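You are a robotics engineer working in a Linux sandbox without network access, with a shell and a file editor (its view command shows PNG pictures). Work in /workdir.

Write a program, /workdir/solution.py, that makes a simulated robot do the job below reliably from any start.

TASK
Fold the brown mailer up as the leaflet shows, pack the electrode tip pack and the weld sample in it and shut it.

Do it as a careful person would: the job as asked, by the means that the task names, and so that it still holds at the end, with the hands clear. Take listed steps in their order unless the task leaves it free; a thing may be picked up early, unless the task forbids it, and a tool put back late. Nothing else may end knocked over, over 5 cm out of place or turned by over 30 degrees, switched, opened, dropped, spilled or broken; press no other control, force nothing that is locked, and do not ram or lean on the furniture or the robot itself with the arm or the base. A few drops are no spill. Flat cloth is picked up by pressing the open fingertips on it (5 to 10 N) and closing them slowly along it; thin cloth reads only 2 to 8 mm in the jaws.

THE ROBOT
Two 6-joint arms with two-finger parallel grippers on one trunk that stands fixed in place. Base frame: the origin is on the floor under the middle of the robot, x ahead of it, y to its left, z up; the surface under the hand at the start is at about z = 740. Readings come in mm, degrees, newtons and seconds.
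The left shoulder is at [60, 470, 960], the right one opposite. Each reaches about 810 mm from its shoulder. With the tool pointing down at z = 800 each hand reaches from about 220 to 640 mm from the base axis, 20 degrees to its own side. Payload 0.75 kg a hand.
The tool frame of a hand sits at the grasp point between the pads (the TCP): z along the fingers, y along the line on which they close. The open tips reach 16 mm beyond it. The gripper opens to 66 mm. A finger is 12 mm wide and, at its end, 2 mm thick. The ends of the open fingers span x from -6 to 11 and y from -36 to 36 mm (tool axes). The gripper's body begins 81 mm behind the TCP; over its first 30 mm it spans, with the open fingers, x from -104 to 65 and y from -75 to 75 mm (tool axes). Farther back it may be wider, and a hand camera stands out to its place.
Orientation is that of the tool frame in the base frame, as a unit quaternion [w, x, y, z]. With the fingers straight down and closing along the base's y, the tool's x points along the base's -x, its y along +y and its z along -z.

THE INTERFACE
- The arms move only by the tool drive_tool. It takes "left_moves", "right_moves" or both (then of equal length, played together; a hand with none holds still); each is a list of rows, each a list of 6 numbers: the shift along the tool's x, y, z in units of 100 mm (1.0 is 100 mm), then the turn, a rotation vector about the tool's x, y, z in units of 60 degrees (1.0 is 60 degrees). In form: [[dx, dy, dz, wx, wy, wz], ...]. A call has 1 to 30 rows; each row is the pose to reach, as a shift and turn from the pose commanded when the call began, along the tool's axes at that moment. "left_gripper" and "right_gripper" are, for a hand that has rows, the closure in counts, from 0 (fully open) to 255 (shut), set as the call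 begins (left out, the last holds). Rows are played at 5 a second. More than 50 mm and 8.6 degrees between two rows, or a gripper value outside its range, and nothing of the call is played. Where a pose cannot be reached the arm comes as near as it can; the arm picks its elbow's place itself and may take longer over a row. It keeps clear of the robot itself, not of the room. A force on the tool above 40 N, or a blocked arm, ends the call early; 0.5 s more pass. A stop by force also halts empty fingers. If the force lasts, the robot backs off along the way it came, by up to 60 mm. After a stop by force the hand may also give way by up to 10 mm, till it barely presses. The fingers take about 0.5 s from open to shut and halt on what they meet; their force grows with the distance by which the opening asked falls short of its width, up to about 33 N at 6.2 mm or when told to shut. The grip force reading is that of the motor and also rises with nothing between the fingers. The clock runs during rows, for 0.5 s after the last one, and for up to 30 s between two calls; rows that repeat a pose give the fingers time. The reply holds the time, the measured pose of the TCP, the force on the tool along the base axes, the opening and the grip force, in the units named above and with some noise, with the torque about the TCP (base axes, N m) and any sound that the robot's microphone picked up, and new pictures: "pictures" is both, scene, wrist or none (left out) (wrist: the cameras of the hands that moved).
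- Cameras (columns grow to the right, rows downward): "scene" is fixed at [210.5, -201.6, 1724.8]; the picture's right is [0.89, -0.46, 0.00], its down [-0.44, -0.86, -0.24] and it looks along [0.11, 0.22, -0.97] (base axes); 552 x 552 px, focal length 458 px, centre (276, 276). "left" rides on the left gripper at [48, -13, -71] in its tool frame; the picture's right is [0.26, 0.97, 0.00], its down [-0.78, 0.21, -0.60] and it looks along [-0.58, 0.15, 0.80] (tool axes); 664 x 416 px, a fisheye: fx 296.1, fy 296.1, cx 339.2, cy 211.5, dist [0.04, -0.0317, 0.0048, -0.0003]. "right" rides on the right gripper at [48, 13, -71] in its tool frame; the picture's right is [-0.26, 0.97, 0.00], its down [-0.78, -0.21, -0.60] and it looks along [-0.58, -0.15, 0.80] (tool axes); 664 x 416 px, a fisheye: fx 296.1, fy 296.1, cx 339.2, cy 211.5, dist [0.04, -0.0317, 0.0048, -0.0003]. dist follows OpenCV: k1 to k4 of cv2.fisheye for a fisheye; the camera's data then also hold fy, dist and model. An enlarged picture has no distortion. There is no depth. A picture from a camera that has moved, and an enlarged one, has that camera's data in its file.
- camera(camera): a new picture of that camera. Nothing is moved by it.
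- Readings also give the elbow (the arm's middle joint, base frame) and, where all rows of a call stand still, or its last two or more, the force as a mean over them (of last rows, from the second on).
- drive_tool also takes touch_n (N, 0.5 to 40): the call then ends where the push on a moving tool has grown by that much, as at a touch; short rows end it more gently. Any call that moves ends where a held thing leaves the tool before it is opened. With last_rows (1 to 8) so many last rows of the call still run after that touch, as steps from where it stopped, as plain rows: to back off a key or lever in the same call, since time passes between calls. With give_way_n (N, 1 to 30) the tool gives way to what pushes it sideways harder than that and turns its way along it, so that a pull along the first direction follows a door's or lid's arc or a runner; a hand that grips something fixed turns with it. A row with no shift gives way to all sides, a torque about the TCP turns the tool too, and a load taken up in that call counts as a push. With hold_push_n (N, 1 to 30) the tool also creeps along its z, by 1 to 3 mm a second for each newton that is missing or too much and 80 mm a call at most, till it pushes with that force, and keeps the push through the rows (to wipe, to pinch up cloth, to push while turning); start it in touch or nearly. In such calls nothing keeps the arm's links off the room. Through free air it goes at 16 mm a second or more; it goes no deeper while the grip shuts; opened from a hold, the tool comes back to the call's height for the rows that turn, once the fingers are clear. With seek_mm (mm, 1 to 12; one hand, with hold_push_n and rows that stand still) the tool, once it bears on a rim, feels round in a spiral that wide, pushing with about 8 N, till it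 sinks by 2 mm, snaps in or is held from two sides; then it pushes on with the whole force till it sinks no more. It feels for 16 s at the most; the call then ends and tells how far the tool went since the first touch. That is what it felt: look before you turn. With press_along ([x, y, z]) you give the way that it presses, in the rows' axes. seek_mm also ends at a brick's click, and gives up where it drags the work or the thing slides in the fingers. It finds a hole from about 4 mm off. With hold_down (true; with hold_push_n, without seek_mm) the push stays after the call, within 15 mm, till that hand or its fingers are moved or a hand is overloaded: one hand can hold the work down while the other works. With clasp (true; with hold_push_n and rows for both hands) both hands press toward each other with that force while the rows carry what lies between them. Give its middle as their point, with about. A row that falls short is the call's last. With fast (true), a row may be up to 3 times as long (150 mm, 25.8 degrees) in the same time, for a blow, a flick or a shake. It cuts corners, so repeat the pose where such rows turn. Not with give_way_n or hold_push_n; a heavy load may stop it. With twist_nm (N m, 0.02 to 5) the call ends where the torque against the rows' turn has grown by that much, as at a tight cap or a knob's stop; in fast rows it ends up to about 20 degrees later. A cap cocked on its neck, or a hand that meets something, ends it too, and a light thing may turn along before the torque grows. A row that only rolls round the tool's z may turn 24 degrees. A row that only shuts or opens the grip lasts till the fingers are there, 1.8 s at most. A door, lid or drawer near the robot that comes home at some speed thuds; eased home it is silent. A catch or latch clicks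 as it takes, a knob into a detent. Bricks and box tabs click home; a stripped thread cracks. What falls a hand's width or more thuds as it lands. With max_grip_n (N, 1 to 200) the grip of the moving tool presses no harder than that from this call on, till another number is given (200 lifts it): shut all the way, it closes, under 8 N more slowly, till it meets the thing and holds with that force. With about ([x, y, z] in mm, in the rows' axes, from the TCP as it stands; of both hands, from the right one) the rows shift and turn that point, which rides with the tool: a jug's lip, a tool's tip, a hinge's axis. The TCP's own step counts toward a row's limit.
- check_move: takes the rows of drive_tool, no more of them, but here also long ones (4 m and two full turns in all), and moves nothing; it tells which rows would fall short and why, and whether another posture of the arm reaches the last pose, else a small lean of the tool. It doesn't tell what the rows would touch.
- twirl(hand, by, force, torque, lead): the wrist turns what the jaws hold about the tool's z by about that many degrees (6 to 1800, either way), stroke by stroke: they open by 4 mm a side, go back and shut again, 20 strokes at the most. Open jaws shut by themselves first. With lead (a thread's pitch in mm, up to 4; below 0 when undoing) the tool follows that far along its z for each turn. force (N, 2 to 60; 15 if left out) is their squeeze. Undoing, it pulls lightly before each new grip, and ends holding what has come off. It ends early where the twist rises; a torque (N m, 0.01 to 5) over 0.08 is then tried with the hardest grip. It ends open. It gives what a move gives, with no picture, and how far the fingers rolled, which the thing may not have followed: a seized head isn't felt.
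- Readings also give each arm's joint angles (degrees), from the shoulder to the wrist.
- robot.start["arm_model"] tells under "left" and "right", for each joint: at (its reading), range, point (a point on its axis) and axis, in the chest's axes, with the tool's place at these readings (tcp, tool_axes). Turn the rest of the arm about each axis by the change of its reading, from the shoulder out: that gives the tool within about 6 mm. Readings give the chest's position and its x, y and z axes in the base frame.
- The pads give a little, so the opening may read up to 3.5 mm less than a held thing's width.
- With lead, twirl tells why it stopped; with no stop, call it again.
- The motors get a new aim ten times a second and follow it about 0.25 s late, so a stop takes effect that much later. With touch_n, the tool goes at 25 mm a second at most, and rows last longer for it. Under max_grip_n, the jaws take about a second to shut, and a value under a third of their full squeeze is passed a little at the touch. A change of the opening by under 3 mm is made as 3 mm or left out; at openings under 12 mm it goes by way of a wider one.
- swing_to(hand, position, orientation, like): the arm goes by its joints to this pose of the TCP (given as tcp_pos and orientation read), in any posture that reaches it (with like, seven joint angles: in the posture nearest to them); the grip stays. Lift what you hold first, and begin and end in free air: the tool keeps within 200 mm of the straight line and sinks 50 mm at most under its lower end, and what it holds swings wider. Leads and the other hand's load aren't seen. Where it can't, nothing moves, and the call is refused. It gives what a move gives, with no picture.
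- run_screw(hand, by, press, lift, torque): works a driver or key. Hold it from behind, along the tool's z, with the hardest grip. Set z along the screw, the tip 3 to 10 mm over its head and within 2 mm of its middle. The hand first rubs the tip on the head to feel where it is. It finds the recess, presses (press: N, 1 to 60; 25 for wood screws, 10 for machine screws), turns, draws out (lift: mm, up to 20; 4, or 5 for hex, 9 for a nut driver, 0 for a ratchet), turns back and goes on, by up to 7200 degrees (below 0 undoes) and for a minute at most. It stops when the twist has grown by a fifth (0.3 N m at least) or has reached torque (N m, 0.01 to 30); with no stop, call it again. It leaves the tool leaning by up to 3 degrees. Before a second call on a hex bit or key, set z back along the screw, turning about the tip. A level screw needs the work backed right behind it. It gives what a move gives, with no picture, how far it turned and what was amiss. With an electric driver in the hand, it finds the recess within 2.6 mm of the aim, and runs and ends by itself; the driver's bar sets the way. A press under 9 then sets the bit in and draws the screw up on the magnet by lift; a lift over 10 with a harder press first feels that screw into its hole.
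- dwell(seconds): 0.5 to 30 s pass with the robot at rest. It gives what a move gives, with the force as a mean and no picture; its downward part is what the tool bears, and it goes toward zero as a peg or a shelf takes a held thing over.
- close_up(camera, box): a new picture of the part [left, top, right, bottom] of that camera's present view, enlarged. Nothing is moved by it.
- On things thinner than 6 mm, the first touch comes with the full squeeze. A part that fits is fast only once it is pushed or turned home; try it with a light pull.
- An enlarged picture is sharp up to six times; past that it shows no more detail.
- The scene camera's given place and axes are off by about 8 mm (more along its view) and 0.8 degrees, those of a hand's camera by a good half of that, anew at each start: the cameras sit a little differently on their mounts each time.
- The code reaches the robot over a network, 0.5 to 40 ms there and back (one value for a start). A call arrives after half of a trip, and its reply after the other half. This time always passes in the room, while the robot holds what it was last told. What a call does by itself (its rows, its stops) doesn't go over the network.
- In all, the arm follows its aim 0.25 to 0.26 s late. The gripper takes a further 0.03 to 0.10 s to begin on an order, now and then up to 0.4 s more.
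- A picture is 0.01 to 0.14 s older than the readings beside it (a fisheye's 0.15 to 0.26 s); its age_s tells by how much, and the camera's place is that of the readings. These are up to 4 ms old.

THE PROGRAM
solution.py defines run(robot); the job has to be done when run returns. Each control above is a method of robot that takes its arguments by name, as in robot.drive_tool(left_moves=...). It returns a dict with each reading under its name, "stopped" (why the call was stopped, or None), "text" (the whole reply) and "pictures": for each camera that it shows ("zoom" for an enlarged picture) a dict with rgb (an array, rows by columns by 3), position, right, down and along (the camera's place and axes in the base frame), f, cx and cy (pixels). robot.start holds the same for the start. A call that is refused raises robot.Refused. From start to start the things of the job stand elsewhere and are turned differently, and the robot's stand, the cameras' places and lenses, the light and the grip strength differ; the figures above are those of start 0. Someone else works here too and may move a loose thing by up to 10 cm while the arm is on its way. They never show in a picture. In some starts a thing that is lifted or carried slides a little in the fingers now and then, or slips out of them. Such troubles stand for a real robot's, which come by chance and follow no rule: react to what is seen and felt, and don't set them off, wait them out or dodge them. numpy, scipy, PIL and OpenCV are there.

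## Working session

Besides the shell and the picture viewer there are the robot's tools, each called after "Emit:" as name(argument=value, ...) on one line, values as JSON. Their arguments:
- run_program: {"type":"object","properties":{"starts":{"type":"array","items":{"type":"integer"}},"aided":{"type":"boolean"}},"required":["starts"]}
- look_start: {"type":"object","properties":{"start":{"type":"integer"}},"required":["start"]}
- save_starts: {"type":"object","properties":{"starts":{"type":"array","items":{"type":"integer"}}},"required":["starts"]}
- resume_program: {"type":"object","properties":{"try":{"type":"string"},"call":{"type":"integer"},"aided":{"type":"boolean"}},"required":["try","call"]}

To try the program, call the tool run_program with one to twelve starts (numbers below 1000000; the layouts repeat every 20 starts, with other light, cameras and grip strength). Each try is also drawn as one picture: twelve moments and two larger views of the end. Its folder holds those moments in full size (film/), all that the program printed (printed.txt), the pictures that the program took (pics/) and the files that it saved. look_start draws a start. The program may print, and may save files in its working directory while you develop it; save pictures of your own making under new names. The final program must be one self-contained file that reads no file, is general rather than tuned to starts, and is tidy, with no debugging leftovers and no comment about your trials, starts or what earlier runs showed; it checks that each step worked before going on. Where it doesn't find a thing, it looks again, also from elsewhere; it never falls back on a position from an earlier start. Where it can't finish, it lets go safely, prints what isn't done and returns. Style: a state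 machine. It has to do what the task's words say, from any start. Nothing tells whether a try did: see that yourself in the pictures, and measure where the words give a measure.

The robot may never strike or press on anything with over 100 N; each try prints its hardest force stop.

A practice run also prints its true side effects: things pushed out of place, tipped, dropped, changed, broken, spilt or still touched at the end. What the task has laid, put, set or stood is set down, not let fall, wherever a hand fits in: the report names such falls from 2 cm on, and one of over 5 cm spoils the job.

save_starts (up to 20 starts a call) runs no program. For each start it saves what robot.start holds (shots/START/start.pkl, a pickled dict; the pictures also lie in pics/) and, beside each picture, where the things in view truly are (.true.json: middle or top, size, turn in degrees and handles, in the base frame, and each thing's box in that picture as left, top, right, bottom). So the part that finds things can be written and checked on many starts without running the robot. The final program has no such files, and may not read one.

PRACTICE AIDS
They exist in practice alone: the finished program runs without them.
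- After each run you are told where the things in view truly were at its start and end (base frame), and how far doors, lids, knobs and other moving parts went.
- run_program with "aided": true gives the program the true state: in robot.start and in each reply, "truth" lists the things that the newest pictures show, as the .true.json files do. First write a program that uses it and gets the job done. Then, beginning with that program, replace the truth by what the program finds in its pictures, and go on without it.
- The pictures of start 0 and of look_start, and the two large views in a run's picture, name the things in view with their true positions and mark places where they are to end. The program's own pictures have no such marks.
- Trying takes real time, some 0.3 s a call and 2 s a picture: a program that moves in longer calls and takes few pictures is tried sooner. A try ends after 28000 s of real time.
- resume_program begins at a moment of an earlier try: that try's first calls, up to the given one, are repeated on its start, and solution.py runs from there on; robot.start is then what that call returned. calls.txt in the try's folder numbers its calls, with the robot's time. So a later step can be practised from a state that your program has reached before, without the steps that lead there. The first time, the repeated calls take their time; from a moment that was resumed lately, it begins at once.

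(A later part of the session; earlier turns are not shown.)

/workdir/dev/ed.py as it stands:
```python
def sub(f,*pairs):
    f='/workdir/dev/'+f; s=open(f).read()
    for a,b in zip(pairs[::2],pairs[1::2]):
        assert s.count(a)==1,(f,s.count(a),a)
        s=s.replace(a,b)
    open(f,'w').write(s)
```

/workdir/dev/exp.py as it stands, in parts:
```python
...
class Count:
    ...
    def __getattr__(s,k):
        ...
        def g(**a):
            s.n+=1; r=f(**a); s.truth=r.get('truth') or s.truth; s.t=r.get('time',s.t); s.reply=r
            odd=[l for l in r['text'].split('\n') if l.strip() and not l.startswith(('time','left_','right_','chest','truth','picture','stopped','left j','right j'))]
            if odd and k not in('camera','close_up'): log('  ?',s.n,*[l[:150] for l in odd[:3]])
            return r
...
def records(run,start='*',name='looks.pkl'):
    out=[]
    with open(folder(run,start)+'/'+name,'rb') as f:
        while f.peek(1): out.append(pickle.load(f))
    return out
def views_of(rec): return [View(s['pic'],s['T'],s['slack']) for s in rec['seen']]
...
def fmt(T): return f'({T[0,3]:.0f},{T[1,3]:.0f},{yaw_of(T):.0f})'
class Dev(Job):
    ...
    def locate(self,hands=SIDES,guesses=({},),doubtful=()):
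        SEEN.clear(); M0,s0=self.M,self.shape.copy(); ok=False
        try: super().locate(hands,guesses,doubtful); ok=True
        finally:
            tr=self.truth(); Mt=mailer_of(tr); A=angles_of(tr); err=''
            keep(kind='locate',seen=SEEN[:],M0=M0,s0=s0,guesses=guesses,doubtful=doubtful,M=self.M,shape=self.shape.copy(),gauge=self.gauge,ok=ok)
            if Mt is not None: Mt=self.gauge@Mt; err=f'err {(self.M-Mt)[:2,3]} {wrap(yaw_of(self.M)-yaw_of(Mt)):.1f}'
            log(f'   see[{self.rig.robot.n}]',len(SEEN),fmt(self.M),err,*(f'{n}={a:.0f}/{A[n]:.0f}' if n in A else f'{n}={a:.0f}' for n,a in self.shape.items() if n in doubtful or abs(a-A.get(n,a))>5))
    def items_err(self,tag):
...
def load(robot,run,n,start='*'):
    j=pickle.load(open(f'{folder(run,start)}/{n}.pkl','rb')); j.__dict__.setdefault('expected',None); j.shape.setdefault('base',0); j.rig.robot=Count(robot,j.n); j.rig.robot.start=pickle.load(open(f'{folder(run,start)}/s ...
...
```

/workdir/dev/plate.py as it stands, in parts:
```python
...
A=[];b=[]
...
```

Emit:
run_program(starts=[1,8], aided=true)

```text
start 1: the program ran to its end; ended at 520 s after 355 calls; force stops 0; side effects: none; picture: runs/049_start1/film.png
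truly, at the start (base frame, mm): brown mailer middle [335.0, -42.0, 741.0], turned -93.0 degrees; electrode tip pack middle [312.0, -290.0, 748.0], turned -22.0 degrees; brown mailer inside top [339.0, -42.0, 743.0], turned -93.0 degrees; weld sample middle [484.0, 195.0, 748.0], turned 118.0 degrees; brown mailer right back ear middle [404.0, -145.0, 741.0], turned to 0.0 degrees (shut 90.0, open 0.0); brown mailer right inner wall middle [327.0, -218.0, 741.0], turned to -0.0 degrees (shut 90.0, open 0.0); brown mailer right wall top middle [328.0, -187.0, 741.0], turned to -0.0 degrees (shut 90.0, open 0.0); brown mailer right lid wing middle [480.0, -142.0, 741.0], turned to 0.0 degrees (shut 90.0, open 0.0); brown mailer right outer wall middle [330.0, -154.0, 741.0], turned to -0.0 degrees (shut 90.0, open 0.0); brown mailer back wall middle [411.0, -45.0, 741.0], turned to -0.0 degrees (shut 90.0, open 0.0); brown mailer lid middle [484.0, -49.0, 741.0], turned to -0.0 degrees (shut 90.0, open 0.0); brown mailer right front ear middle [257.0, -138.0, 741.0], turned to -0.0 degrees (shut 90.0, open 0.0); brown mailer tuck flap middle [554.0, -52.0, 741.0], turned to -0.0 degrees (shut 90.0, open 0.0); brown mailer left front ear middle [266.0, 61.0, 741.0], turned to -0.0 degrees (shut 90.0, open 0.0); brown mailer left outer wall middle [340.0, 71.0, 741.0], turned to -0.0 degrees (shut 90.0, open 0.0); brown mailer left wall top middle [342.0, 103.0, 741.0], turned to -0.0 degrees (shut 90.0, open 0.0)
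truly, at the end (base frame, mm): brown mailer middle [338.0, -52.0, 745.0], turned 2.0 degrees; electrode tip pack middle [402.0, -386.0, 748.0], turned -89.0 degrees; brown mailer inside top [338.0, -48.0, 746.0], turned 2.0 degrees; weld sample middle [399.0, 386.0, 748.0], turned 89.0 degrees; brown mailer tuck flap middle [331.0, 167.0, 742.0], turned to 0.6 degrees (shut 90.0, open 0.0); brown mailer front wall middle [341.0, -126.0, 757.0], turned to 12.5 degrees (shut 90.0, open 0.0); brown mailer right front ear middle [441.0, -121.0, 757.0], turned to 0.2 degrees (shut 90.0, open 0.0); brown mailer left front ear middle [241.0, -128.0, 757.0], turned to 0.2 degrees (shut 90.0, open 0.0); brown mailer lid middle [334.0, 97.0, 742.0], turned to 0.0 degrees (shut 90.0, open 0.0); brown mailer right lid wing middle [427.0, 100.0, 742.0], turned to 0.4 degrees (shut 90.0, open 0.0); brown mailer left lid wing middle [241.0, 94.0, 742.0], turned to 0.3 degrees (shut 90.0, open 0.0); brown mailer right outer wall middle [451.0, -48.0, 745.0], turned to 0.6 degrees (shut 90.0, open 0.0); brown mailer left outer wall middle [226.0, -56.0, 745.0], turned to 0.6 degrees (shut 90.0, open 0.0); brown mailer right wall top middle [483.0, -47.0, 746.0], turned to 0.3 degrees (shut 90.0, open 0.0); brown mailer back wall middle [336.0, 23.0, 742.0], turned to 4.4 degrees (shut 90.0, open 0.0); brown mailer left wall top middle [194.0, -57.0, 746.0], turned to -1.1 degrees (shut 90.0, open 0.0)
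truly, parts that move: brown mailer right back ear turns from 90 (shut) to 0 (open) degrees: 0 at the start, 0 to 0.5 on the way, 0.5 at the end; brown mailer right inner wall turns from 90 (shut) to 0 (open) degrees: -0 at the start, -0 to -0 on the way, -0 at the end; brown mailer right wall top turns from 90 (shut) to 0 (open) degrees: -0 at the start, -0 to 0.6 on the way, 0.3 at the end; brown mailer right lid wing turns from 90 (shut) to 0 (open) degrees: 0 at the start, 0 to 0.4 on the way, 0.4 at the end; brown mailer right outer wall turns from 90 (shut) to 0 (open) degrees: -0 at the start, -0.1 to 2.4 on the way, 0.6 at the end; brown mailer back wall turns from 90 (shut) to 0 (open) degrees: -0 at the start, -0 to 20.7 on the way, 4.4 at the end; brown mailer lid turns from 90 (shut) to 0 (open) degrees: -0 at the start, -1.2 to 0.5 on the way, 0 at the end; brown mailer right front ear turns from 90 (shut) to 0 (open) degrees: -0 at the start, -0 to 0.2 on the way, 0.2 at the end
trying to raise the front wall: the finger did not get under the front wall
trying to raise the front wall: the finger did not get under the front wall
trying to raise the front wall: the finger did not get under the front wall
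trying to raise the front wall: the finger did not get under the front wall
trying to raise the front wall: the finger did not get under the front wall
trying to raise the front wall: the finger did not get under the front wall
not done: could not raise the front wall, nor do what comes after it
runs: turn the blank sideways=3; raise the front wall=6;

start 8: the program ran to its end; ended at 915 s after 638 calls; force stops 1, the hardest at 40 N; side effects: none; picture: runs/049_start8/film.png
truly, at the start (base frame, mm): brown mailer middle [381.0, 1.0, 741.0], turned -121.0 degrees; electrode tip pack middle [359.0, -276.0, 748.0], turned -173.0 degrees; brown mailer inside top [384.0, -1.0, 743.0], turned -121.0 degrees; weld sample middle [481.0, 359.0, 748.0], turned 69.0 degrees; brown mailer left front ear middle [369.0, 125.0, 741.0], turned to -0.0 degrees (shut 90.0, open 0.0); brown mailer left wall top middle [456.0, 125.0, 741.0], turned to -0.0 degrees (shut 90.0, open 0.0); brown mailer left outer wall middle [439.0, 97.0, 741.0], turned to -0.0 degrees (shut 90.0, open 0.0); brown mailer left inner wall middle [472.0, 151.0, 741.0], turned to -0.0 degrees (shut 90.0, open 0.0); brown mailer front wall middle [316.0, 40.0, 741.0], turned to 0.0 degrees (shut 90.0, open 0.0); brown mailer right wall top middle [305.0, -123.0, 741.0], turned to -0.0 degrees (shut 90.0, open 0.0); brown mailer right outer wall middle [322.0, -96.0, 741.0], turned to -0.0 degrees (shut 90.0, open 0.0); brown mailer right inner wall middle [289.0, -150.0, 741.0], turned to -0.0 degrees (shut 90.0, open 0.0); brown mailer left back ear middle [496.0, 48.0, 741.0], turned to 0.0 degrees (shut 90.0, open 0.0); brown mailer right back ear middle [392.0, -123.0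, 741.0], turned to 0.0 degrees (shut 90.0, open 0.0); brown mailer right front ear middle [266.0, -46.0, 741.0], turned to -0.0 degrees (shut 90.0, open 0.0); brown mailer right lid wing middle [460.0, -156.0, 741.0], turned to 0.0 degrees (shut 90.0, open 0.0)
truly, at the end (base frame, mm): brown mailer middle [373.0, -1.0, 741.0], turned -93.0 degrees; brown mailer right wall top middle [369.0, -81.0, 800.0], turned to 78.9 degrees (shut 90.0, open 0.0); brown mailer left wall top middle [376.0, 79.0, 800.0], turned to 82.1 degrees (shut 90.0, open 0.0); brown mailer right outer wall middle [369.0, -84.0, 771.0], turned to 89.6 degrees (shut 90.0, open 0.0); brown mailer right inner wall middle [369.0, -77.0, 773.0], turned to 100.2 degrees (shut 90.0, open 0.0); brown mailer left outer wall middle [377.0, 83.0, 771.0], turned to 89.6 degrees (shut 90.0, open 0.0); brown mailer right lid wing middle [371.0, -71.0, 777.0], turned to 93.5 degrees (shut 90.0, open 0.0); brown mailer left inner wall middle [376.0, 76.0, 772.0], turned to 97.1 degrees (shut 90.0, open 0.0); brown mailer left lid wing middle [378.0, 69.0, 777.0], turned to 94.6 degrees (shut 90.0, open 0.0); brown mailer lid middle [373.0, -1.0, 797.0], turned to 91.4 degrees (shut 90.0, open 0.0); brown mailer tuck flap middle [329.0, 1.0, 770.0], turned to 88.1 degrees (shut 90.0, open 0.0); brown mailer front wall middle [326.0, 1.0, 770.0], turned to 89.2 degrees (shut 90.0, open 0.0); brown mailer back wall middle [419.0, -3.0, 771.0], turned to 91.2 degrees (shut 90.0, open 0.0)
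truly, parts that move: brown mailer left front ear turns from 90 (shut) to 0 (open) degrees: -0 at the start, -18 to 172 on the way, 89.4 at the end; brown mailer left wall top turns from 90 (shut) to 0 (open) degrees: -0 at the start, -0 to 99 on the way, 82.1 at the end; brown mailer left outer wall turns from 90 (shut) to 0 (open) degrees: -0 at the start, -0.2 to 90.6 on the way, 89.6 at the end; brown mailer left inner wall turns from 90 (shut) to 0 (open) degrees: -0 at the start, -0 to 109.7 on the way, 97.1 at the end; brown mailer front wall turns from 90 (shut) to 0 (open) degrees: 0 at the start, -0.3 to 142.8 on the way, 89.2 at the end; brown mailer right wall top turns from 90 (shut) to 0 (open) degrees: -0 at the start, -18 to 90.3 on the way, 78.9 at the end; brown mailer right outer wall turns from 90 (shut) to 0 (open) degrees: -0 at the start, -0 to 90.6 on the way, 89.6 at the end; brown mailer right inner wall turns from 90 (shut) to 0 (open) degrees: -0 at the start, -1.1 to 110.1 on the way, 100.2 at the end
trying to turn the blank sideways: a move was cut short: stopped in row 14 (right hand): the force on the tool passed its limit at 40 N (the readings are from after the stop); the commanded pose is now the measured one
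trying to pack the electrode tip pack: the jaws do not hold the electrode tip pack
done: the mailer is folded, packed and shut
runs: turn the blank sideways=3; turn the front to the robot=2; pack the electrode tip pack=2; shut the lid=2;
```

```bash
cd /workdir; for s in 1 8; do grep -v -e '^   flat' runs/049_start$s/log.txt | cut -c1-200; echo; done
```

```text
[0 0s] calibrate the cameras
gauge (335,-43,-93) [0.2 0.7] [ 0.5  0.4 -0.5 -1.2  0.3  0.8] [-0.4  0.4 -0.3  0.2  1.   3. ]
[63 76s] put the weld sample aside
   survey elec (314,-289,159) err [3.4 1.2] 1 weld (483,193,119) err [-2.2 -0.6] 1
   pick weld 1 o23.5 [-2.2 -0.6]
[87 104s] put the electrode tip pack aside
   pick elec 1 o49.4 [-1.8  1.2]
   see[104] 3 (335,-43,-93) err [-0.2  0. ] -0.0
[104 124s] turn the blank sideways
   see[121] 3 (364,-50,-9) err [-1.  -0.7] -0.1
[121 148s] turn the blank sideways
   see[138] 3 (355,-60,-2) err [-0.7 -0.5] 0.1
[138 168s] raise the front wall
   see[145] 2 (356,-62,-2) err [-1.2 -1. ] -0.1
   TROUBLE 159 the finger did not get under the front wall
   see[171] 3 (347,-56,-3) err [-0.7 -0.2] -0.2 base=5 front=11/12 back=5/4
[171 221s] raise the front wall
   see[178] 2 (349,-58,-3) err [-0.7 -0. ] 0.4
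   TROUBLE 192 the finger did not get under the front wall
   see[204] 3 (343,-54,-3) err [-1.1  0.5] 0.1 base=4 front=12/12 back=4/4
[204 275s] raise the front wall
   see[211] 2 (343,-55,-3) err [-0.5  0. ] 0.3
   TROUBLE 225 the finger did not get under the front wall
   see[237] 3 (339,-52,-3) err [-1.1  0. ] 0.2 base=4 front=13/13 back=4/4
[237 330s] raise the front wall
   see[244] 2 (339,-51,-3) err [-0.7  0.2] 0.2
   TROUBLE 258 the finger did not get under the front wall
   see[270] 3 (329,-46,-3) err [-0.4 -0.3] 0.1 base=5 front=10/11 back=5/4
[270 386s] turn the blank sideways
   see[287] 3 (351,-58,0) err [-1.2 -0.7] -0.4
[287 407s] raise the front wall
   see[294] 2 (351,-58,0) err [-0.8 -0.3] -0.3
   TROUBLE 308 the finger did not get under the front wall
   see[320] 3 (344,-55,1) err [-0.2  0.2] -0.0 base=4 front=11/12 back=4/4
[320 460s] raise the front wall
   see[327] 2 (345,-55,1) err [-0.3  0.1] 0.3
   TROUBLE 341 the finger did not get under the front wall
   see[353] 3 (338,-53,2) err [-0.2 -0.2] -0.1 base=5 front=12/12 back=4/4

[0 0s] calibrate the cameras
gauge (383,-1,-122) [ 2.4 -0.7] [ 0.1  0.2 -0.1  0.3 -1.5 -0.5] [-0.7  0.4 -0.6  0.6  1.2 -0.9]
[63 73s] put the weld sample aside
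   survey elec (360,-277,7) err [-0.6  0.5] 0 weld (485,357,70) err [0.7 0.4] 1
   pick weld 1 o23.4 [-0.5  1.6]
[87 99s] put the electrode tip pack aside
   pick elec 1 o49.5 [3.4 0.5]
   see[104] 3 (383,-1,-122) err [-0.1  0.1] -0.1
[104 118s] turn the blank sideways
  ? 110 stops so far: 1, the hardest at 40 N
   TROUBLE 110 a move was cut short: stopped in row 14 (right hand): the force on the tool passed its limit at 40 N (the readings are from after the stop); the commanded pose is now the measured one
  ? 111 stops so far: 1, the hardest at 40 N
  ? 112 stops so far: 1, the hardest at 40 N
  ? 113 stops so far: 1, the hardest at 40 N
  ? 114 stops so far: 1, the hardest at 40 N
  ? 115 stops so far: 1, the hardest at 40 N
  ? 116 stops so far: 1, the hardest at 40 N
  ? 117 stops so far: 1, the hardest at 40 N
  ? 119 stops so far: 1, the hardest at 40 N
  ? 120 stops so far: 1, the hardest at 40 N
  ? 121 stops so far: 1, the hardest at 40 N
   see[123] 3 (382,34,-154) err [0.3 0.2] -0.1
[123 144s] turn the blank sideways
  ? 124 stops so far: 1, the hardest at 40 N
  ? 125 stops so far: 1, the hardest at 40 N
  ? 126 stops so far: 1, the hardest at 40 N
  ? 127 stops so far: 1, the hardest at 40 N
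  ? 128 stops so far: 1, the hardest at 40 N
  ? 129 stops so far: 1, the hardest at 40 N
  ? 130 stops so far: 1, the hardest at 40 N
  ? 131 stops so far: 1, the hardest at 40 N
  ? 132 stops so far: 1, the hardest at 40 N
  ? 133 stops so far: 1, the hardest at 40 N
  ? 134 stops so far: 1, the hardest at 40 N
  ? 136 stops so far: 1, the hardest at 40 N
  ? 137 stops so far: 1, the hardest at 40 N
  ? 138 stops so far: 1, the hardest at 40 N
   see[140] 3 (361,56,-170) err [-0.1  0.6] -0.0
[140 164s] turn the blank sideways
  ? 141 stops so far: 1, the hardest at 40 N
  ? 142 stops so far: 1, the hardest at 40 N
  ? 143 stops so far: 1, the hardest at 40 N
  ? 144 stops so far: 1, the hardest at 40 N
  ? 145 stops so far: 1, the hardest at 40 N
  ? 146 stops so far: 1, the hardest at 40 N
  ? 147 stops so far: 1, the hardest at 40 N
  ? 148 stops so far: 1, the hardest at 40 N
  ? 149 stops so far: 1, the hardest at 40 N
  ? 150 stops so far: 1, the hardest at 40 N
  ? 151 stops so far: 1, the hardest at 40 N
  ? 153 stops so far: 1, the hardest at 40 N
  ? 154 stops so far: 1, the hardest at 40 N
  ? 155 stops so far: 1, the hardest at 40 N
   see[157] 3 (356,62,-175) err [0.1 0.8] -0.2
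[157 183s] raise the front wall
  ? 158 stops so far: 1, the hardest at 40 N
  ? 159 stops so far: 1, the hardest at 40 N
  ? 160 stops so far: 1, the hardest at 40 N
  ? 161 stops so far: 1, the hardest at 40 N
  ? 162 stops so far: 1, the hardest at 40 N
   see[164] 2 (357,64,-175) err [0.6 0.6] -0.2
  ? 165 stops so far: 1, the hardest at 40 N
  ? 166 stops so far: 1, the hardest at 40 N
  ? 167 stops so far: 1, the hardest at 40 N
  ? 168 stops so far: 1, the hardest at 40 N
  ? 169 stops so far: 1, the hardest at 40 N
  ? 170 stops so far: 1, the hardest at 40 N
  ? 171 stops so far: 1, the hardest at 40 N
  ? 172 stops so far: 1, the hardest at 40 N
  ? 173 stops so far: 1, the hardest at 40 N
  ? 174 stops so far: 1, the hardest at 40 N
  ? 175 stops so far: 1, the hardest at 40 N
  ? 176 stops so far: 1, the hardest at 40 N
  ? 178 stops so far: 1, the hardest at 40 N
  ? 179 stops so far: 1, the hardest at 40 N
  ? 180 stops so far: 1, the hardest at 40 N
  ? 181 stops so far: 1, the hardest at 40 N
  ? 182 stops so far: 1, the hardest at 40 N
  ? 183 stops so far: 1, the hardest at 40 N
  ? 184 stops so far: 1, the hardest at 40 N
  ? 185 stops so far: 1, the hardest at 40 N
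  ? 186 stops so far: 1, the hardest at 40 N
  ? 187 stops so far: 1, the hardest at 40 N
  ? 188 stops so far: 1, the hardest at 40 N
  ? 189 stops so far: 1, the hardest at 40 N
  ? 190 stops so far: 1, the hardest at 40 N
  ? 191 stops so far: 1, the hardest at 40 N
  ? 192 stops so far: 1, the hardest at 40 N
  ? 193 stops so far: 1, the hardest at 40 N
  ? 194 stops so far: 1, the hardest at 40 N
  ? 195 stops so far: 1, the hardest at 40 N
  ? 196 stops so far: 1, the hardest at 40 N
  ? 197 stops so far: 1, the hardest at 40 N
  ? 198 stops so far: 1, the hardest at 40 N
  ? 200 stops so far: 1, the hardest at 40 N
  ? 201 stops so far: 1, the hardest at 40 N
  ? 202 stops so far: 1, the hardest at 40 N
   see[204] 3 (356,58,-176) err [-0.4  2.2] -0.5 base=17 front=84/85 back=17/17 fearR=-0/-6 topR=0/-18
[204 267s] raise the back wall
  ? 205 stops so far: 1, the hardest at 40 N
  ? 206 stops so far: 1, the hardest at 40 N
  ? 207 stops so far: 1, the hardest at 40 N
  ? 208 stops so far: 1, the hardest at 40 N
  ? 209 stops so far: 1, the hardest at 40 N
   see[211] 2 (356,59,-176) err [ 0.6 -0.4] -0.0 back=17/16
  ? 212 stops so far: 1, the hardest at 40 N
  ? 213 stops so far: 1, the hardest at 40 N
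  ? 214 stops so far: 1, the hardest at 40 N
  ? 215 stops so far: 1, the hardest at 40 N
  ? 216 stops so far: 1, the hardest at 40 N
  ? 217 stops so far: 1, the hardest at 40 N
  ? 218 stops so far: 1, the hardest at 40 N
  ? 219 stops so far: 1, the hardest at 40 N
  ? 220 stops so far: 1, the hardest at 40 N
  ? 221 stops so far: 1, the hardest at 40 N
  ? 222 stops so far: 1, the hardest at 40 N
  ? 224 stops so far: 1, the hardest at 40 N
  ? 225 stops so far: 1, the hardest at 40 N
  ? 226 stops so far: 1, the hardest at 40 N
   see[228] 3 (357,69,-179) err [0.2 0.5] -0.2 base=0 back=87/87 bearR=3/-11
[228 323s] turn the front to the robot
  ? 229 stops so far: 1, the hardest at 40 N
  ? 230 stops so far: 1, the hardest at 40 N
  ? 231 stops so far: 1, the hardest at 40 N
  ? 232 stops so far: 1, the hardest at 40 N
  ? 233 stops so far: 1, the hardest at 40 N
  ? 234 stops so far: 1, the hardest at 40 N
  ? 235 stops so far: 1, the hardest at 40 N
  ? 236 stops so far: 1, the hardest at 40 N
  ? 237 stops so far: 1, the hardest at 40 N
  ? 238 stops so far: 1, the hardest at 40 N
  ? 239 stops so far: 1, the hardest at 40 N
  ? 241 stops so far: 1, the hardest at 40 N
  ? 242 stops so far: 1, the hardest at 40 N
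   see[244] 3 (379,-0,-90) err [0.8 0.7] 0.1 topR=0/-11
[244 346s] fold the left ears
  ? 245 stops so far: 1, the hardest at 40 N
  ? 246 stops so far: 1, the hardest at 40 N
  ? 247 stops so far: 1, the hardest at 40 N
  ? 248 stops so far: 1, the hardest at 40 N
  ? 249 stops so far: 1, the hardest at 40 N
   hold right o2.1 g21 lag [ 1.1 -1.8]
  ? 250 stops so far: 1, the hardest at 40 N
   see[252] 2 (379,-3,-90) err [ 0.5 -0.6] -0.2 topR=0/-11
  ? 253 stops so far: 1, the hardest at 40 N
  ? 254 stops so far: 1, the hardest at 40 N
  ? 255 stops so far: 1, the hardest at 40 N
  ? 256 stops so far: 1, the hardest at 40 N
  ? 257 stops so far: 1, the hardest at 40 N
  ? 258 stops so far: 1, the hardest at 40 N
  ? 259 stops so far: 1, the hardest at 40 N
  ? 260 stops so far: 1, the hardest at 40 N
  ? 261 stops so far: 1, the hardest at 40 N
  ? 262 stops so far: 1, the hardest at 40 N
  ? 263 stops so far: 1, the hardest at 40 N
  ? 264 stops so far: 1, the hardest at 40 N
  ? 265 stops so far: 1, the hardest at 40 N
  ? 266 stops so far: 1, the hardest at 40 N
  ? 267 stops so far: 1, the hardest at 40 N
  ? 268 stops so far: 1, the hardest at 40 N
  ? 269 stops so far: 1, the hardest at 40 N
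  ? 270 stops so far: 1, the hardest at 40 N
  ? 272 stops so far: 1, the hardest at 40 N
  ? 273 stops so far: 1, the hardest at 40 N
  ? 274 stops so far: 1, the hardest at 40 N
   see[276] 3 (380,0,-90) err [0.6 1. ] -0.0 topR=0/-10 fearL=97/94 bearL=98/95
[276 394s] fold the right ears
  ? 277 stops so far: 1, the hardest at 40 N
  ? 278 stops so far: 1, the hardest at 40 N
  ? 279 stops so far: 1, the hardest at 40 N
  ? 280 stops so far: 1, the hardest at 40 N
  ? 281 stops so far: 1, the hardest at 40 N
   hold left o2.4 g21 lag [ 0.9 -0.7]
  ? 282 stops so far: 1, the hardest at 40 N
   see[284] 2 (380,2,-91) err [ 0.9 -0.1] -0.1
  ? 285 stops so far: 1, the hardest at 40 N
  ? 286 stops so far: 1, the hardest at 40 N
  ? 287 stops so far: 1, the hardest at 40 N
  ? 288 stops so far: 1, the hardest at 40 N
  ? 289 stops so far: 1, the hardest at 40 N
  ? 290 stops so far: 1, the hardest at 40 N
  ? 291 stops so far: 1, the hardest at 40 N
  ? 292 stops so far: 1, the hardest at 40 N
  ? 293 stops so far: 1, the hardest at 40 N
  ? 294 stops so far: 1, the hardest at 40 N
  ? 295 stops so far: 1, the hardest at 40 N
  ? 296 stops so far: 1, the hardest at 40 N
  ? 297 stops so far: 1, the hardest at 40 N
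  ? 298 stops so far: 1, the hardest at 40 N
  ? 299 stops so far: 1, the hardest at 40 N
  ? 300 stops so far: 1, the hardest at 40 N
  ? 301 stops so far: 1, the hardest at 40 N
  ? 302 stops so far: 1, the hardest at 40 N
  ? 304 stops so far: 1, the hardest at 40 N
  ? 305 stops so far: 1, the hardest at 40 N
  ? 306 stops so far: 1, the hardest at 40 N
   see[308] 3 (382,2,-89) err [0.9 0.6] -0.1 fearR=95/94 bearR=95/94 topR=0/-10
[308 442s] lock the right side wall
  ? 309 stops so far: 1, the hardest at 40 N
  ? 310 stops so far: 1, the hardest at 40 N
  ? 311 stops so far: 1, the hardest at 40 N
  ? 312 stops so far: 1, the hardest at 40 N
  ? 313 stops so far: 1, the hardest at 40 N
   hold left o2.4 g21 lag [1.5 0.1]
  ? 314 stops so far: 1, the hardest at 40 N
   see[316] 2 (384,6,-89) err [0.2 0.5] -0.3
  ? 317 stops so far: 1, the hardest at 40 N
  ? 318 stops so far: 1, the hardest at 40 N
  ? 319 stops so far: 1, the hardest at 40 N
  ? 320 stops so far: 1, the hardest at 40 N
  ? 321 stops so far: 1, the hardest at 40 N
  ? 322 stops so far: 1, the hardest at 40 N
  ? 323 stops so far: 1, the hardest at 40 N
  ? 324 stops so far: 1, the hardest at 40 N
  ? 325 stops so far: 1, the hardest at 40 N
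  ? 326 stops so far: 1, the hardest at 40 N
  ? 327 stops so far: 1, the hardest at 40 N
  ? 328 stops so far: 1, the hardest at 40 N
  ? 329 stops so far: 1, the hardest at 40 N
  ? 330 stops so far: 1, the hardest at 40 N
  ? 331 stops so far: 1, the hardest at 40 N
  ? 332 stops so far: 1, the hardest at 40 N
  ? 333 stops so far: 1, the hardest at 40 N
  ? 334 stops so far: 1, the hardest at 40 N
  ? 335 stops so far: 1, the hardest at 40 N
  ? 336 stops so far: 1, the hardest at 40 N
  ? 337 heard: click stops so far: 1, the hardest at 40 N
  ? 338 stops so far: 1, the hardest at 40 N
  ? 339 stops so far: 1, the hardest at 40 N
  ? 340 stops so far: 1, the hardest at 40 N
  ? 341 stops so far: 1, the hardest at 40 N
  ? 342 stops so far: 1, the hardest at 40 N
  ? 343 stops so far: 1, the hardest at 40 N
  ? 344 stops so far: 1, the hardest at 40 N
  ? 345 stops so far: 1, the hardest at 40 N
  ? 346 stops so far: 1, the hardest at 40 N
  ? 348 stops so far: 1, the hardest at 40 N
  ? 349 stops so far: 1, the hardest at 40 N
  ? 350 stops so far: 1, the hardest at 40 N
   see[352] 3 (383,4,-88) err [ 0.5 -0.3] -0.1 fearR=95/89 bearR=95/89 outerR=90/90 topR=83/79 innerR=97/100
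[352 507s] lock the left side wall
  ? 353 stops so far: 1, the hardest at 40 N
  ? 354 stops so far: 1, the hardest at 40 N
  ? 355 stops so far: 1, the hardest at 40 N
  ? 356 stops so far: 1, the hardest at 40 N
  ? 357 stops so far: 1, the hardest at 40 N
   hold right o2.1 g21 lag [ 1.5 -1.2]
  ? 358 stops so far: 1, the hardest at 40 N
   see[360] 2 (383,3,-87) err [ 0.9 -0.5] 0.2 fearR=95/89 bearR=95/89
  ? 361 stops so far: 1, the hardest at 40 N
  ? 362 stops so far: 1, the hardest at 40 N
  ? 363 stops so far: 1, the hardest at 40 N
  ? 364 stops so far: 1, the hardest at 40 N
  ? 365 stops so far: 1, the hardest at 40 N
  ? 366 stops so far: 1, the hardest at 40 N
  ? 367 stops so far: 1, the hardest at 40 N
  ? 368 stops so far: 1, the hardest at 40 N
  ? 369 stops so far: 1, the hardest at 40 N
  ? 370 stops so far: 1, the hardest at 40 N
  ? 371 stops so far: 1, the hardest at 40 N
  ? 372 stops so far: 1, the hardest at 40 N
  ? 373 stops so far: 1, the hardest at 40 N
  ? 374 stops so far: 1, the hardest at 40 N
  ? 375 stops so far: 1, the hardest at 40 N
  ? 376 stops so far: 1, the hardest at 40 N
  ? 377 stops so far: 1, the hardest at 40 N
  ? 378 stops so far: 1, the hardest at 40 N
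  ? 379 stops so far: 1, the hardest at 40 N
  ? 380 stops so far: 1, the hardest at 40 N
  ? 381 heard: click stops so far: 1, the hardest at 40 N
  ? 382 stops so far: 1, the hardest at 40 N
  ? 383 stops so far: 1, the hardest at 40 N
  ? 384 stops so far: 1, the hardest at 40 N
  ? 385 stops so far: 1, the hardest at 40 N
  ? 386 stops so far: 1, the hardest at 40 N
  ? 387 stops so far: 1, the hardest at 40 N
  ? 388 stops so far: 1, the hardest at 40 N
  ? 389 stops so far: 1, the hardest at 40 N
  ? 390 stops so far: 1, the hardest at 40 N
  ? 392 stops so far: 1, the hardest at 40 N
  ? 393 stops so far: 1, the hardest at 40 N
  ? 394 stops so far: 1, the hardest at 40 N
   see[396] 3 (384,5,-87) err [ 0.2 -0. ] -0.2 fearR=95/89 bearR=95/89 fearL=98/89 bearL=99/89 outerL=90/90 topL=52/81 innerL=64/98
[396 576s] fold the left wing
  ? 397 stops so far: 1, the hardest at 40 N
  ? 398 stops so far: 1, the hardest at 40 N
  ? 399 stops so far: 1, the hardest at 40 N
  ? 400 stops so far: 1, the hardest at 40 N
  ? 401 stops so far: 1, the hardest at 40 N
   hold right o2.7 g21 lag [ 1.7 -0.4]
  ? 402 stops so far: 1, the hardest at 40 N
   see[404] 2 (383,1,-87) err [ 0.8 -0. ] -0.1 fearR=95/89 bearR=95/89 fearL=98/89
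  ? 405 stops so far: 1, the hardest at 40 N
  ? 406 stops so far: 1, the hardest at 40 N
  ? 407 stops so far: 1, the hardest at 40 N
  ? 408 stops so far: 1, the hardest at 40 N
  ? 409 stops so far: 1, the hardest at 40 N
  ? 410 stops so far: 1, the hardest at 40 N
  ? 411 stops so far: 1, the hardest at 40 N
  ? 412 stops so far: 1, the hardest at 40 N
  ? 413 stops so far: 1, the hardest at 40 N
  ? 414 stops so far: 1, the hardest at 40 N
  ? 415 stops so far: 1, the hardest at 40 N
  ? 416 stops so far: 1, the hardest at 40 N
  ? 418 stops so far: 1, the hardest at 40 N
  ? 419 stops so far: 1, the hardest at 40 N
  ? 420 stops so far: 1, the hardest at 40 N
   see[422] 3 (385,3,-87) err [0.1 0.4] -0.3 fearL=98/89 bearL=99/89 wingL=94/95 topL=52/82 innerL=64/98
[422 612s] fold the right wing
  ? 423 stops so far: 1, the hardest at 40 N
  ? 424 stops so far: 1, the hardest at 40 N
  ? 425 stops so far: 1, the hardest at 40 N
  ? 426 stops so far: 1, the hardest at 40 N
  ? 427 stops so far: 1, the hardest at 40 N
   hold left o2.7 g21 lag [0.3 0.1]
  ? 428 stops so far: 1, the hardest at 40 N
   see[430] 2 (385,5,-87) err [ 0.3 -0. ] -0.1 fearR=95/89 fearL=98/89 bearL=99/89 topL=52/82 innerL=64/98
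  ? 431 stops so far: 1, the hardest at 40 N
  ? 432 stops so far: 1, the hardest at 40 N
  ? 433 stops so far: 1, the hardest at 40 N
  ? 434 stops so far: 1, the hardest at 40 N
  ? 435 stops so far: 1, the hardest at 40 N
  ? 436 stops so far: 1, the hardest at 40 N
  ? 437 stops so far: 1, the hardest at 40 N
  ? 438 stops so far: 1, the hardest at 40 N
  ? 439 stops so far: 1, the hardest at 40 N
  ? 440 stops so far: 1, the hardest at 40 N
  ? 441 stops so far: 1, the hardest at 40 N
  ? 442 stops so far: 1, the hardest at 40 N
  ? 444 stops so far: 1, the hardest at 40 N
  ? 445 stops so far: 1, the hardest at 40 N
  ? 446 stops so far: 1, the hardest at 40 N
   see[448] 3 (383,7,-87) err [ 0.5 -0.1] 0.1 fearR=95/89 bearR=95/89 wingR=93/94 fearL=98/89 bearL=99/89 topL=52/82 innerL=64/98
[448 647s] fold the tuck flap
  ? 449 stops so far: 1, the hardest at 40 N
  ? 450 stops so far: 1, the hardest at 40 N
  ? 451 stops so far: 1, the hardest at 40 N
  ? 452 stops so far: 1, the hardest at 40 N
  ? 453 stops so far: 1, the hardest at 40 N
   hold left o2.7 g21 lag [ 0.6 -1.4]
  ? 454 stops so far: 1, the hardest at 40 N
   see[456] 2 (382,9,-87) err [0.6 0.1] -0.8 fearR=95/89 fearL=98/89 bearL=99/89 topL=51/82 innerL=64/98
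  ? 457 stops so far: 1, the hardest at 40 N
  ? 458 stops so far: 1, the hardest at 40 N
  ? 459 stops so far: 1, the hardest at 40 N
  ? 460 stops so far: 1, the hardest at 40 N
  ? 461 stops so far: 1, the hardest at 40 N
  ? 462 stops so far: 1, the hardest at 40 N
  ? 463 stops so far: 1, the hardest at 40 N
  ? 464 stops so far: 1, the hardest at 40 N
  ? 465 stops so far: 1, the hardest at 40 N
  ? 466 stops so far: 1, the hardest at 40 N
  ? 467 stops so far: 1, the hardest at 40 N
  ? 468 stops so far: 1, the hardest at 40 N
  ? 469 stops so far: 1, the hardest at 40 N
  ? 470 stops so far: 1, the hardest at 40 N
  ? 472 stops so far: 1, the hardest at 40 N
  ? 473 stops so far: 1, the hardest at 40 N
  ? 474 stops so far: 1, the hardest at 40 N
   see[476] 3 (384,9,-87) err [ 0.2 -0.1] -0.5 lid=-37/-38 tuck=50/50 fearL=98/89 bearL=99/89 topL=52/82 innerL=64/98
[476 682s] pack the electrode tip pack
  ? 477 stops so far: 1, the hardest at 40 N
  ? 478 stops so far: 1, the hardest at 40 N
  ? 479 stops so far: 1, the hardest at 40 N
  ? 482 stops so far: 1, the hardest at 40 N
  ? 483 stops so far: 1, the hardest at 40 N
  ? 484 stops so far: 1, the hardest at 40 N
   pick elec 1 o0.0 False
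   TROUBLE 484 the jaws do not hold the electrode tip pack
  ? 485 stops so far: 1, the hardest at 40 N
  ? 486 stops so far: 1, the hardest at 40 N
  ? 487 stops so far: 1, the hardest at 40 N
  ? 488 stops so far: 1, the hardest at 40 N
  ? 489 stops so far: 1, the hardest at 40 N
  ? 490 stops so far: 1, the hardest at 40 N
  ? 492 stops so far: 1, the hardest at 40 N
  ? 493 stops so far: 1, the hardest at 40 N
  ? 494 stops so far: 1, the hardest at 40 N
   see[496] 3 (384,9,-87) err [ 0.3 -0.1] -0.5 bearR=95/89 wingR=94/94 fearL=98/89 bearL=99/89 wingL=96/95 topL=52/82 innerL=64/98
[496 705s] pack the electrode tip pack
  ? 497 stops so far: 1, the hardest at 40 N
  ? 498 stops so far: 1, the hardest at 40 N
  ? 500 stops so far: 1, the hardest at 40 N
  ? 501 stops so far: 1, the hardest at 40 N
  ? 504 stops so far: 1, the hardest at 40 N
  ? 505 stops so far: 1, the hardest at 40 N
  ? 507 stops so far: 1, the hardest at 40 N
  ? 508 stops so far: 1, the hardest at 40 N
   survey weld (400,393,92) err [1.4 5.1] 1 elec (344,-387,90) err [-1.2  1. ] 0
  ? 511 stops so far: 1, the hardest at 40 N
  ? 512 stops so far: 1, the hardest at 40 N
  ? 513 stops so far: 1, the hardest at 40 N
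  ? 516 stops so far: 1, the hardest at 40 N
  ? 517 stops so far: 1, the hardest at 40 N
  ? 518 stops so far: 1, the hardest at 40 N
   pick elec 1 o49.5 [0. 1.]
  ? 519 stops so far: 1, the hardest at 40 N
  ? 520 stops so far: 1, the hardest at 40 N
  ? 521 stops so far: 1, the hardest at 40 N
  ? 522 stops so far: 1, the hardest at 40 N
  ? 523 stops so far: 1, the hardest at 40 N
  ? 524 stops so far: 1, the hardest at 40 N
  ? 525 stops so far: 1, the hardest at 40 N
  ? 526 stops so far: 1, the hardest at 40 N
  ? 528 stops so far: 1, the hardest at 40 N
  ? 529 stops so far: 1, the hardest at 40 N
   see[531] 3 (384,7,-87) err [0.2 0. ] -0.5 bearR=95/89 wingR=94/94 bearL=99/89 wingL=96/95 topL=52/82 innerL=64/97
[531 749s] pack the weld sample
  ? 532 stops so far: 1, the hardest at 40 N
  ? 533 stops so far: 1, the hardest at 40 N
  ? 534 stops so far: 1, the hardest at 40 N
  ? 537 stops so far: 1, the hardest at 40 N
  ? 538 stops so far: 1, the hardest at 40 N
  ? 539 stops so far: 1, the hardest at 40 N
   pick weld 1 o23.4 [ 1.4 -1.4]
  ? 540 stops so far: 1, the hardest at 40 N
  ? 541 stops so far: 1, the hardest at 40 N
  ? 542 stops so far: 1, the hardest at 40 N
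  ? 543 stops so far: 1, the hardest at 40 N
  ? 544 stops so far: 1, the hardest at 40 N
  ? 545 stops so far: 1, the hardest at 40 N
  ? 546 stops so far: 1, the hardest at 40 N
  ? 547 stops so far: 1, the hardest at 40 N
  ? 549 stops so far: 1, the hardest at 40 N
  ? 550 stops so far: 1, the hardest at 40 N
   see[552] 3 (384,7,-87) err [0.1 0.1] -0.5 wingR=94/94 fearL=98/89 bearL=99/89 wingL=96/95 topL=52/82 innerL=64/97
[552 781s] shut the lid
  ? 553 stops so far: 1, the hardest at 40 N
  ? 554 stops so far: 1, the hardest at 40 N
  ? 555 stops so far: 1, the hardest at 40 N
  ? 556 stops so far: 1, the hardest at 40 N
  ? 557 stops so far: 1, the hardest at 40 N
   see[559] 2 (384,7,-87) err [0.3 0.1] -0.5 fearL=98/89 bearL=99/89 topL=51/82 innerL=64/97
  ? 560 stops so far: 1, the hardest at 40 N
  ? 561 stops so far: 1, the hardest at 40 N
  ? 562 stops so far: 1, the hardest at 40 N
  ? 563 stops so far: 1, the hardest at 40 N
  ? 564 stops so far: 1, the hardest at 40 N
  ? 565 stops so far: 1, the hardest at 40 N
  ? 566 stops so far: 1, the hardest at 40 N
  ? 567 stops so far: 1, the hardest at 40 N
  ? 568 stops so far: 1, the hardest at 40 N
  ? 569 stops so far: 1, the hardest at 40 N
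  ? 570 stops so far: 1, the hardest at 40 N
  ? 571 stops so far: 1, the hardest at 40 N
  ? 572 stops so far: 1, the hardest at 40 N
  ? 573 stops so far: 1, the hardest at 40 N
  ? 574 stops so far: 1, the hardest at 40 N
  ? 575 stops so far: 1, the hardest at 40 N
  ? 576 stops so far: 1, the hardest at 40 N
  ? 578 stops so far: 1, the hardest at 40 N
  ? 579 stops so far: 1, the hardest at 40 N
  ? 580 stops so far: 1, the hardest at 40 N
  ? 583 stops so far: 1, the hardest at 40 N
  ? 584 stops so far: 1, the hardest at 40 N
  ? 586 stops so far: 1, the hardest at 40 N
  ? 587 stops so far: 1, the hardest at 40 N
   see[589] 6 (297,14,-137) err [0.8 0.1] -0.4 lid=-2/-2 tuck=51/50 bearR=95/89 fearL=98/89 topL=51/82 innerL=64/97
[589 838s] turn the front to the robot
  ? 590 stops so far: 1, the hardest at 40 N
  ? 591 stops so far: 1, the hardest at 40 N
  ? 592 stops so far: 1, the hardest at 40 N
  ? 593 stops so far: 1, the hardest at 40 N
  ? 594 stops so far: 1, the hardest at 40 N
  ? 595 stops so far: 1, the hardest at 40 N
  ? 596 stops so far: 1, the hardest at 40 N
  ? 597 stops so far: 1, the hardest at 40 N
  ? 598 stops so far: 1, the hardest at 40 N
  ? 599 stops so far: 1, the hardest at 40 N
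  ? 600 stops so far: 1, the hardest at 40 N
  ? 601 stops so far: 1, the hardest at 40 N
  ? 603 stops so far: 1, the hardest at 40 N
  ? 604 stops so far: 1, the hardest at 40 N
   see[606] 3 (379,-0,-91) err [0.2 0.6] -0.7 tuck=56/76 fearR=95/89 fearL=98/89 topL=52/82 innerL=64/97
[606 862s] shut the lid
  ? 607 stops so far: 1, the hardest at 40 N
  ? 608 stops so far: 1, the hardest at 40 N
  ? 609 stops so far: 1, the hardest at 40 N
  ? 610 stops so far: 1, the hardest at 40 N
  ? 611 stops so far: 1, the hardest at 40 N
   see[613] 2 (379,-0,-91) err [0.2 0.6] -0.6 tuck=59/76 fearL=98/90 topL=51/82 innerL=64/97
  ? 614 stops so far: 1, the hardest at 40 N
  ? 615 stops so far: 1, the hardest at 40 N
  ? 616 stops so far: 1, the hardest at 40 N
  ? 617 stops so far: 1, the hardest at 40 N
  ? 618 stops so far: 1, the hardest at 40 N
  ? 619 stops so far: 1, the hardest at 40 N
  ? 620 stops so far: 1, the hardest at 40 N
  ? 621 stops so far: 1, the hardest at 40 N
  ? 622 stops so far: 1, the hardest at 40 N
  ? 623 stops so far: 1, the hardest at 40 N
  ? 624 stops so far: 1, the hardest at 40 N
  ? 625 stops so far: 1, the hardest at 40 N
  ? 626 stops so far: 1, the hardest at 40 N
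  ? 627 stops so far: 1, the hardest at 40 N
  ? 628 stops so far: 1, the hardest at 40 N
  ? 629 stops so far: 1, the hardest at 40 N
  ? 630 stops so far: 1, the hardest at 40 N
  ? 632 stops so far: 1, the hardest at 40 N
  ? 633 stops so far: 1, the hardest at 40 N
  ? 634 stops so far: 1, the hardest at 40 N
   see[636] 3 (375,-2,-93) err [0.1 0.9] 0.2 lid=95/91 tuck=85/88 topL=51/82 innerL=64/97
  ? 637 stops so far: 1, the hardest at 40 N
  ? 638 stops so far: 1, the hardest at 40 N
```

```bash
cd /workdir; python3 - <<'E'
import sys; sys.path.insert(0,'dev')
from ed import sub
sub('exp.py',"'picture','stopped',","'picture','stopped','stops so',",
"if n in doubtful or abs(a-A.get(n,a))>5","if n in doubtful or abs(a-A.get(n,a))>(12 if 'ear' in n else 6)")
E
cat dev/plate.py; python3 - <<'E'
import json
for n in range(20):
    t=json.load(open(f'/workdir/shots/{n}/pics/000_scene.true.json'))['things']
    print(n,[(x['name'][:9],[round(v) for v in x.get('centre',x.get('top'))[:2]],[round(v) for v in x.get('size',[])]) for x in t if not x['name'].startswith(('brown mailer','weld','elec'))])
E
```

```text
from exp import *
E={0:175,1:243,2:181,3:190,4:171,5:195,6:178,7:210,8:195,9:178,10:212,11:190,13:170,14:186,15:190,16:186,17:158,18:186,19:182}
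A=[];b=[]
for n,x in E.items():
    s=pickle.load(open(f'../shots/{n}/start.pkl','rb')); c=np.array(s['pictures']['scene']['position'])
    sl=(c[0]-x)/(c[2]-740); A.append([1,-sl]); b.append(x); print(n,c,round(sl,2),x)
print(np.linalg.lstsq(np.array(A),np.array(b),rcond=None)[:2])
0 []
1 []
2 []
3 []
4 []
5 []
6 []
7 []
8 []
9 []
10 []
11 []
12 []
13 []
14 []
15 []
16 []
17 []
18 []
19 []
```

View /workdir/runs/049_start8/film.png

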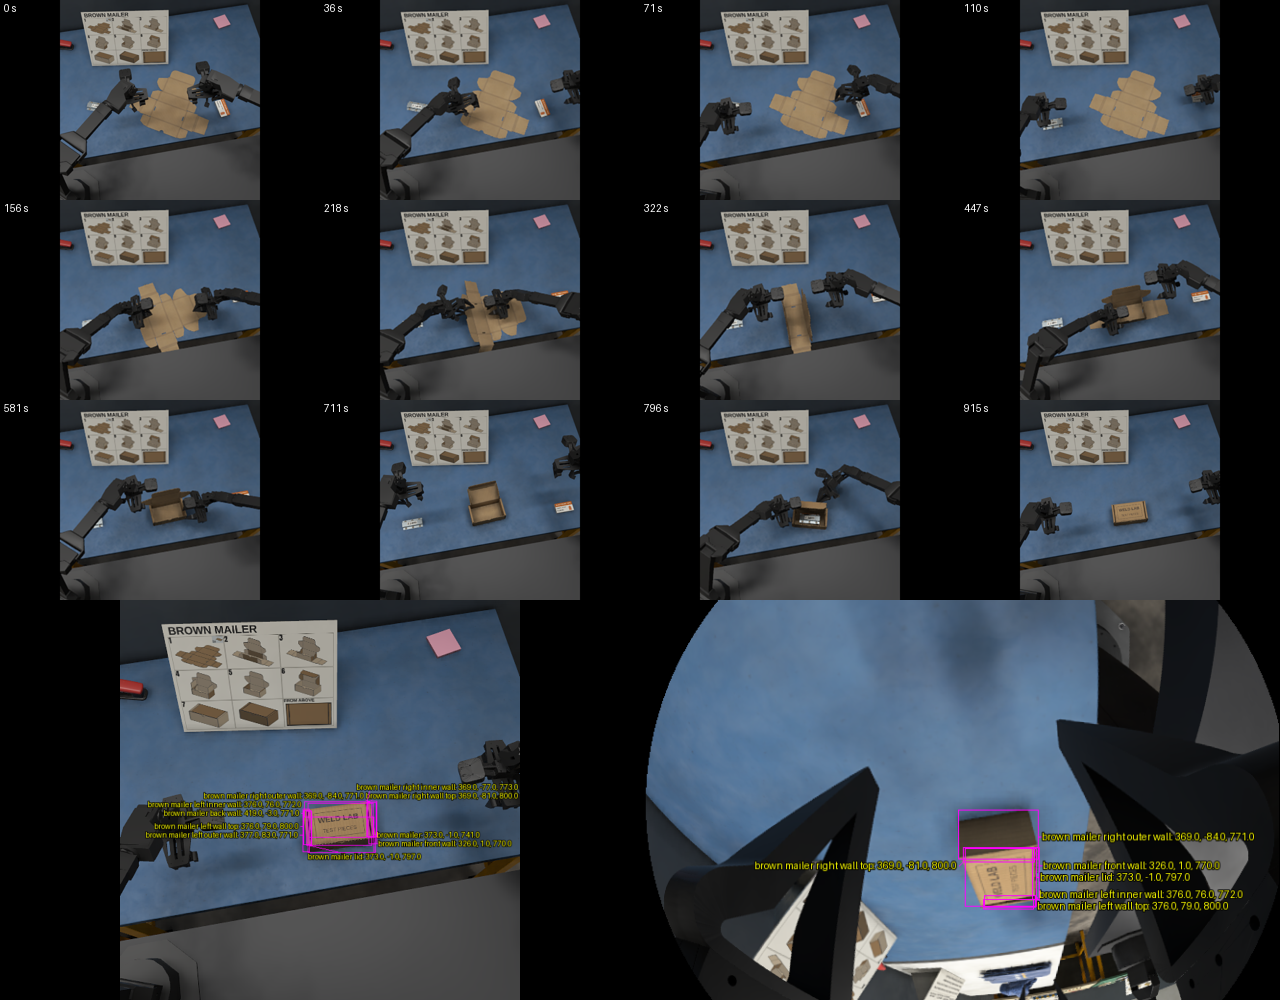

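```bash
cd /workdir; ls runs/049_start8/film runs/049_start1/film | tr '\n' ' '; python3 - <<'E'
import sys; sys.path.insert(0,'dev')
from exp import *
ims=[]
for s in (1,8):
    R=[r for r in records(49,s) if r['kind']=='locate']
    r=R[4] if s==1 else R[5]
    for v in views_of(r):
        im=(255*(v.rgb[...,::-1]/255.)**.6).astype(np.uint8); ims.append(cv2.resize(im,(int(im.shape[1]*400/im.shape[0]),400)))
    print(s,fmt(r['M']),r['shape']['base'])
cv2.imwrite('view/a.png',np.vstack([np.hstack(ims[:3]),np.hstack(ims[3:6])]))
for n in range(20):
    s=pickle.load(open(f'shots/{n}/start.pkl','rb')); print(n,s['chest position'],end='; ')
E
```

```text
runs/049_start1/film: 00_0s.png 01_25s.png 02_48s.png 03_83s.png 04_101s.png 05_126s.png 06_163s.png 07_206s.png 08_258s.png 09_357s.png 10_444s.png 11_520s.png  runs/049_start8/film: 00_0s.png 01_36s.png 02_71s.png 03_110s.png 04_156s.png 05_218s.png 06_322s.png 07_447s.png 08_581s.png 09_711s.png 10_796s.png 11_915s.png 1 (347,-56,-3) 4.943979647892883
8 (356,58,-176) 16.94925059346504
0 [0.1, 0.0, 959.9]; 1 [-0.0, -0.1, 960.0]; 2 [-0.2, -0.1, 959.9]; 3 [0.1, -0.0, 960.0]; 4 [0.0, 0.1, 960.0]; 5 [0.1, -0.2, 959.9]; 6 [0.1, -0.0, 960.2]; 7 [0.1, -0.0, 960.0]; 8 [-0.0, 0.1, 960.0]; 9 [0.1, 0.0, 960.1]; 10 [-0.1, 0.2, 959.8]; 11 [-0.1, 0.1, 960.0]; 12 [0.1, -0.1, 960.0]; 13 [-0.0, 0.0, 960.1]; 14 [0.2, 0.0, 960.2]; 15 [0.1, 0.3, 959.9]; 16 [0.1, 0.0, 960.0]; 17 [-0.1, 0.1, 960.0]; 18 [-0.0, 0.1, 960.0]; 19 [-0.1, 0.1, 960.0]; 
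```

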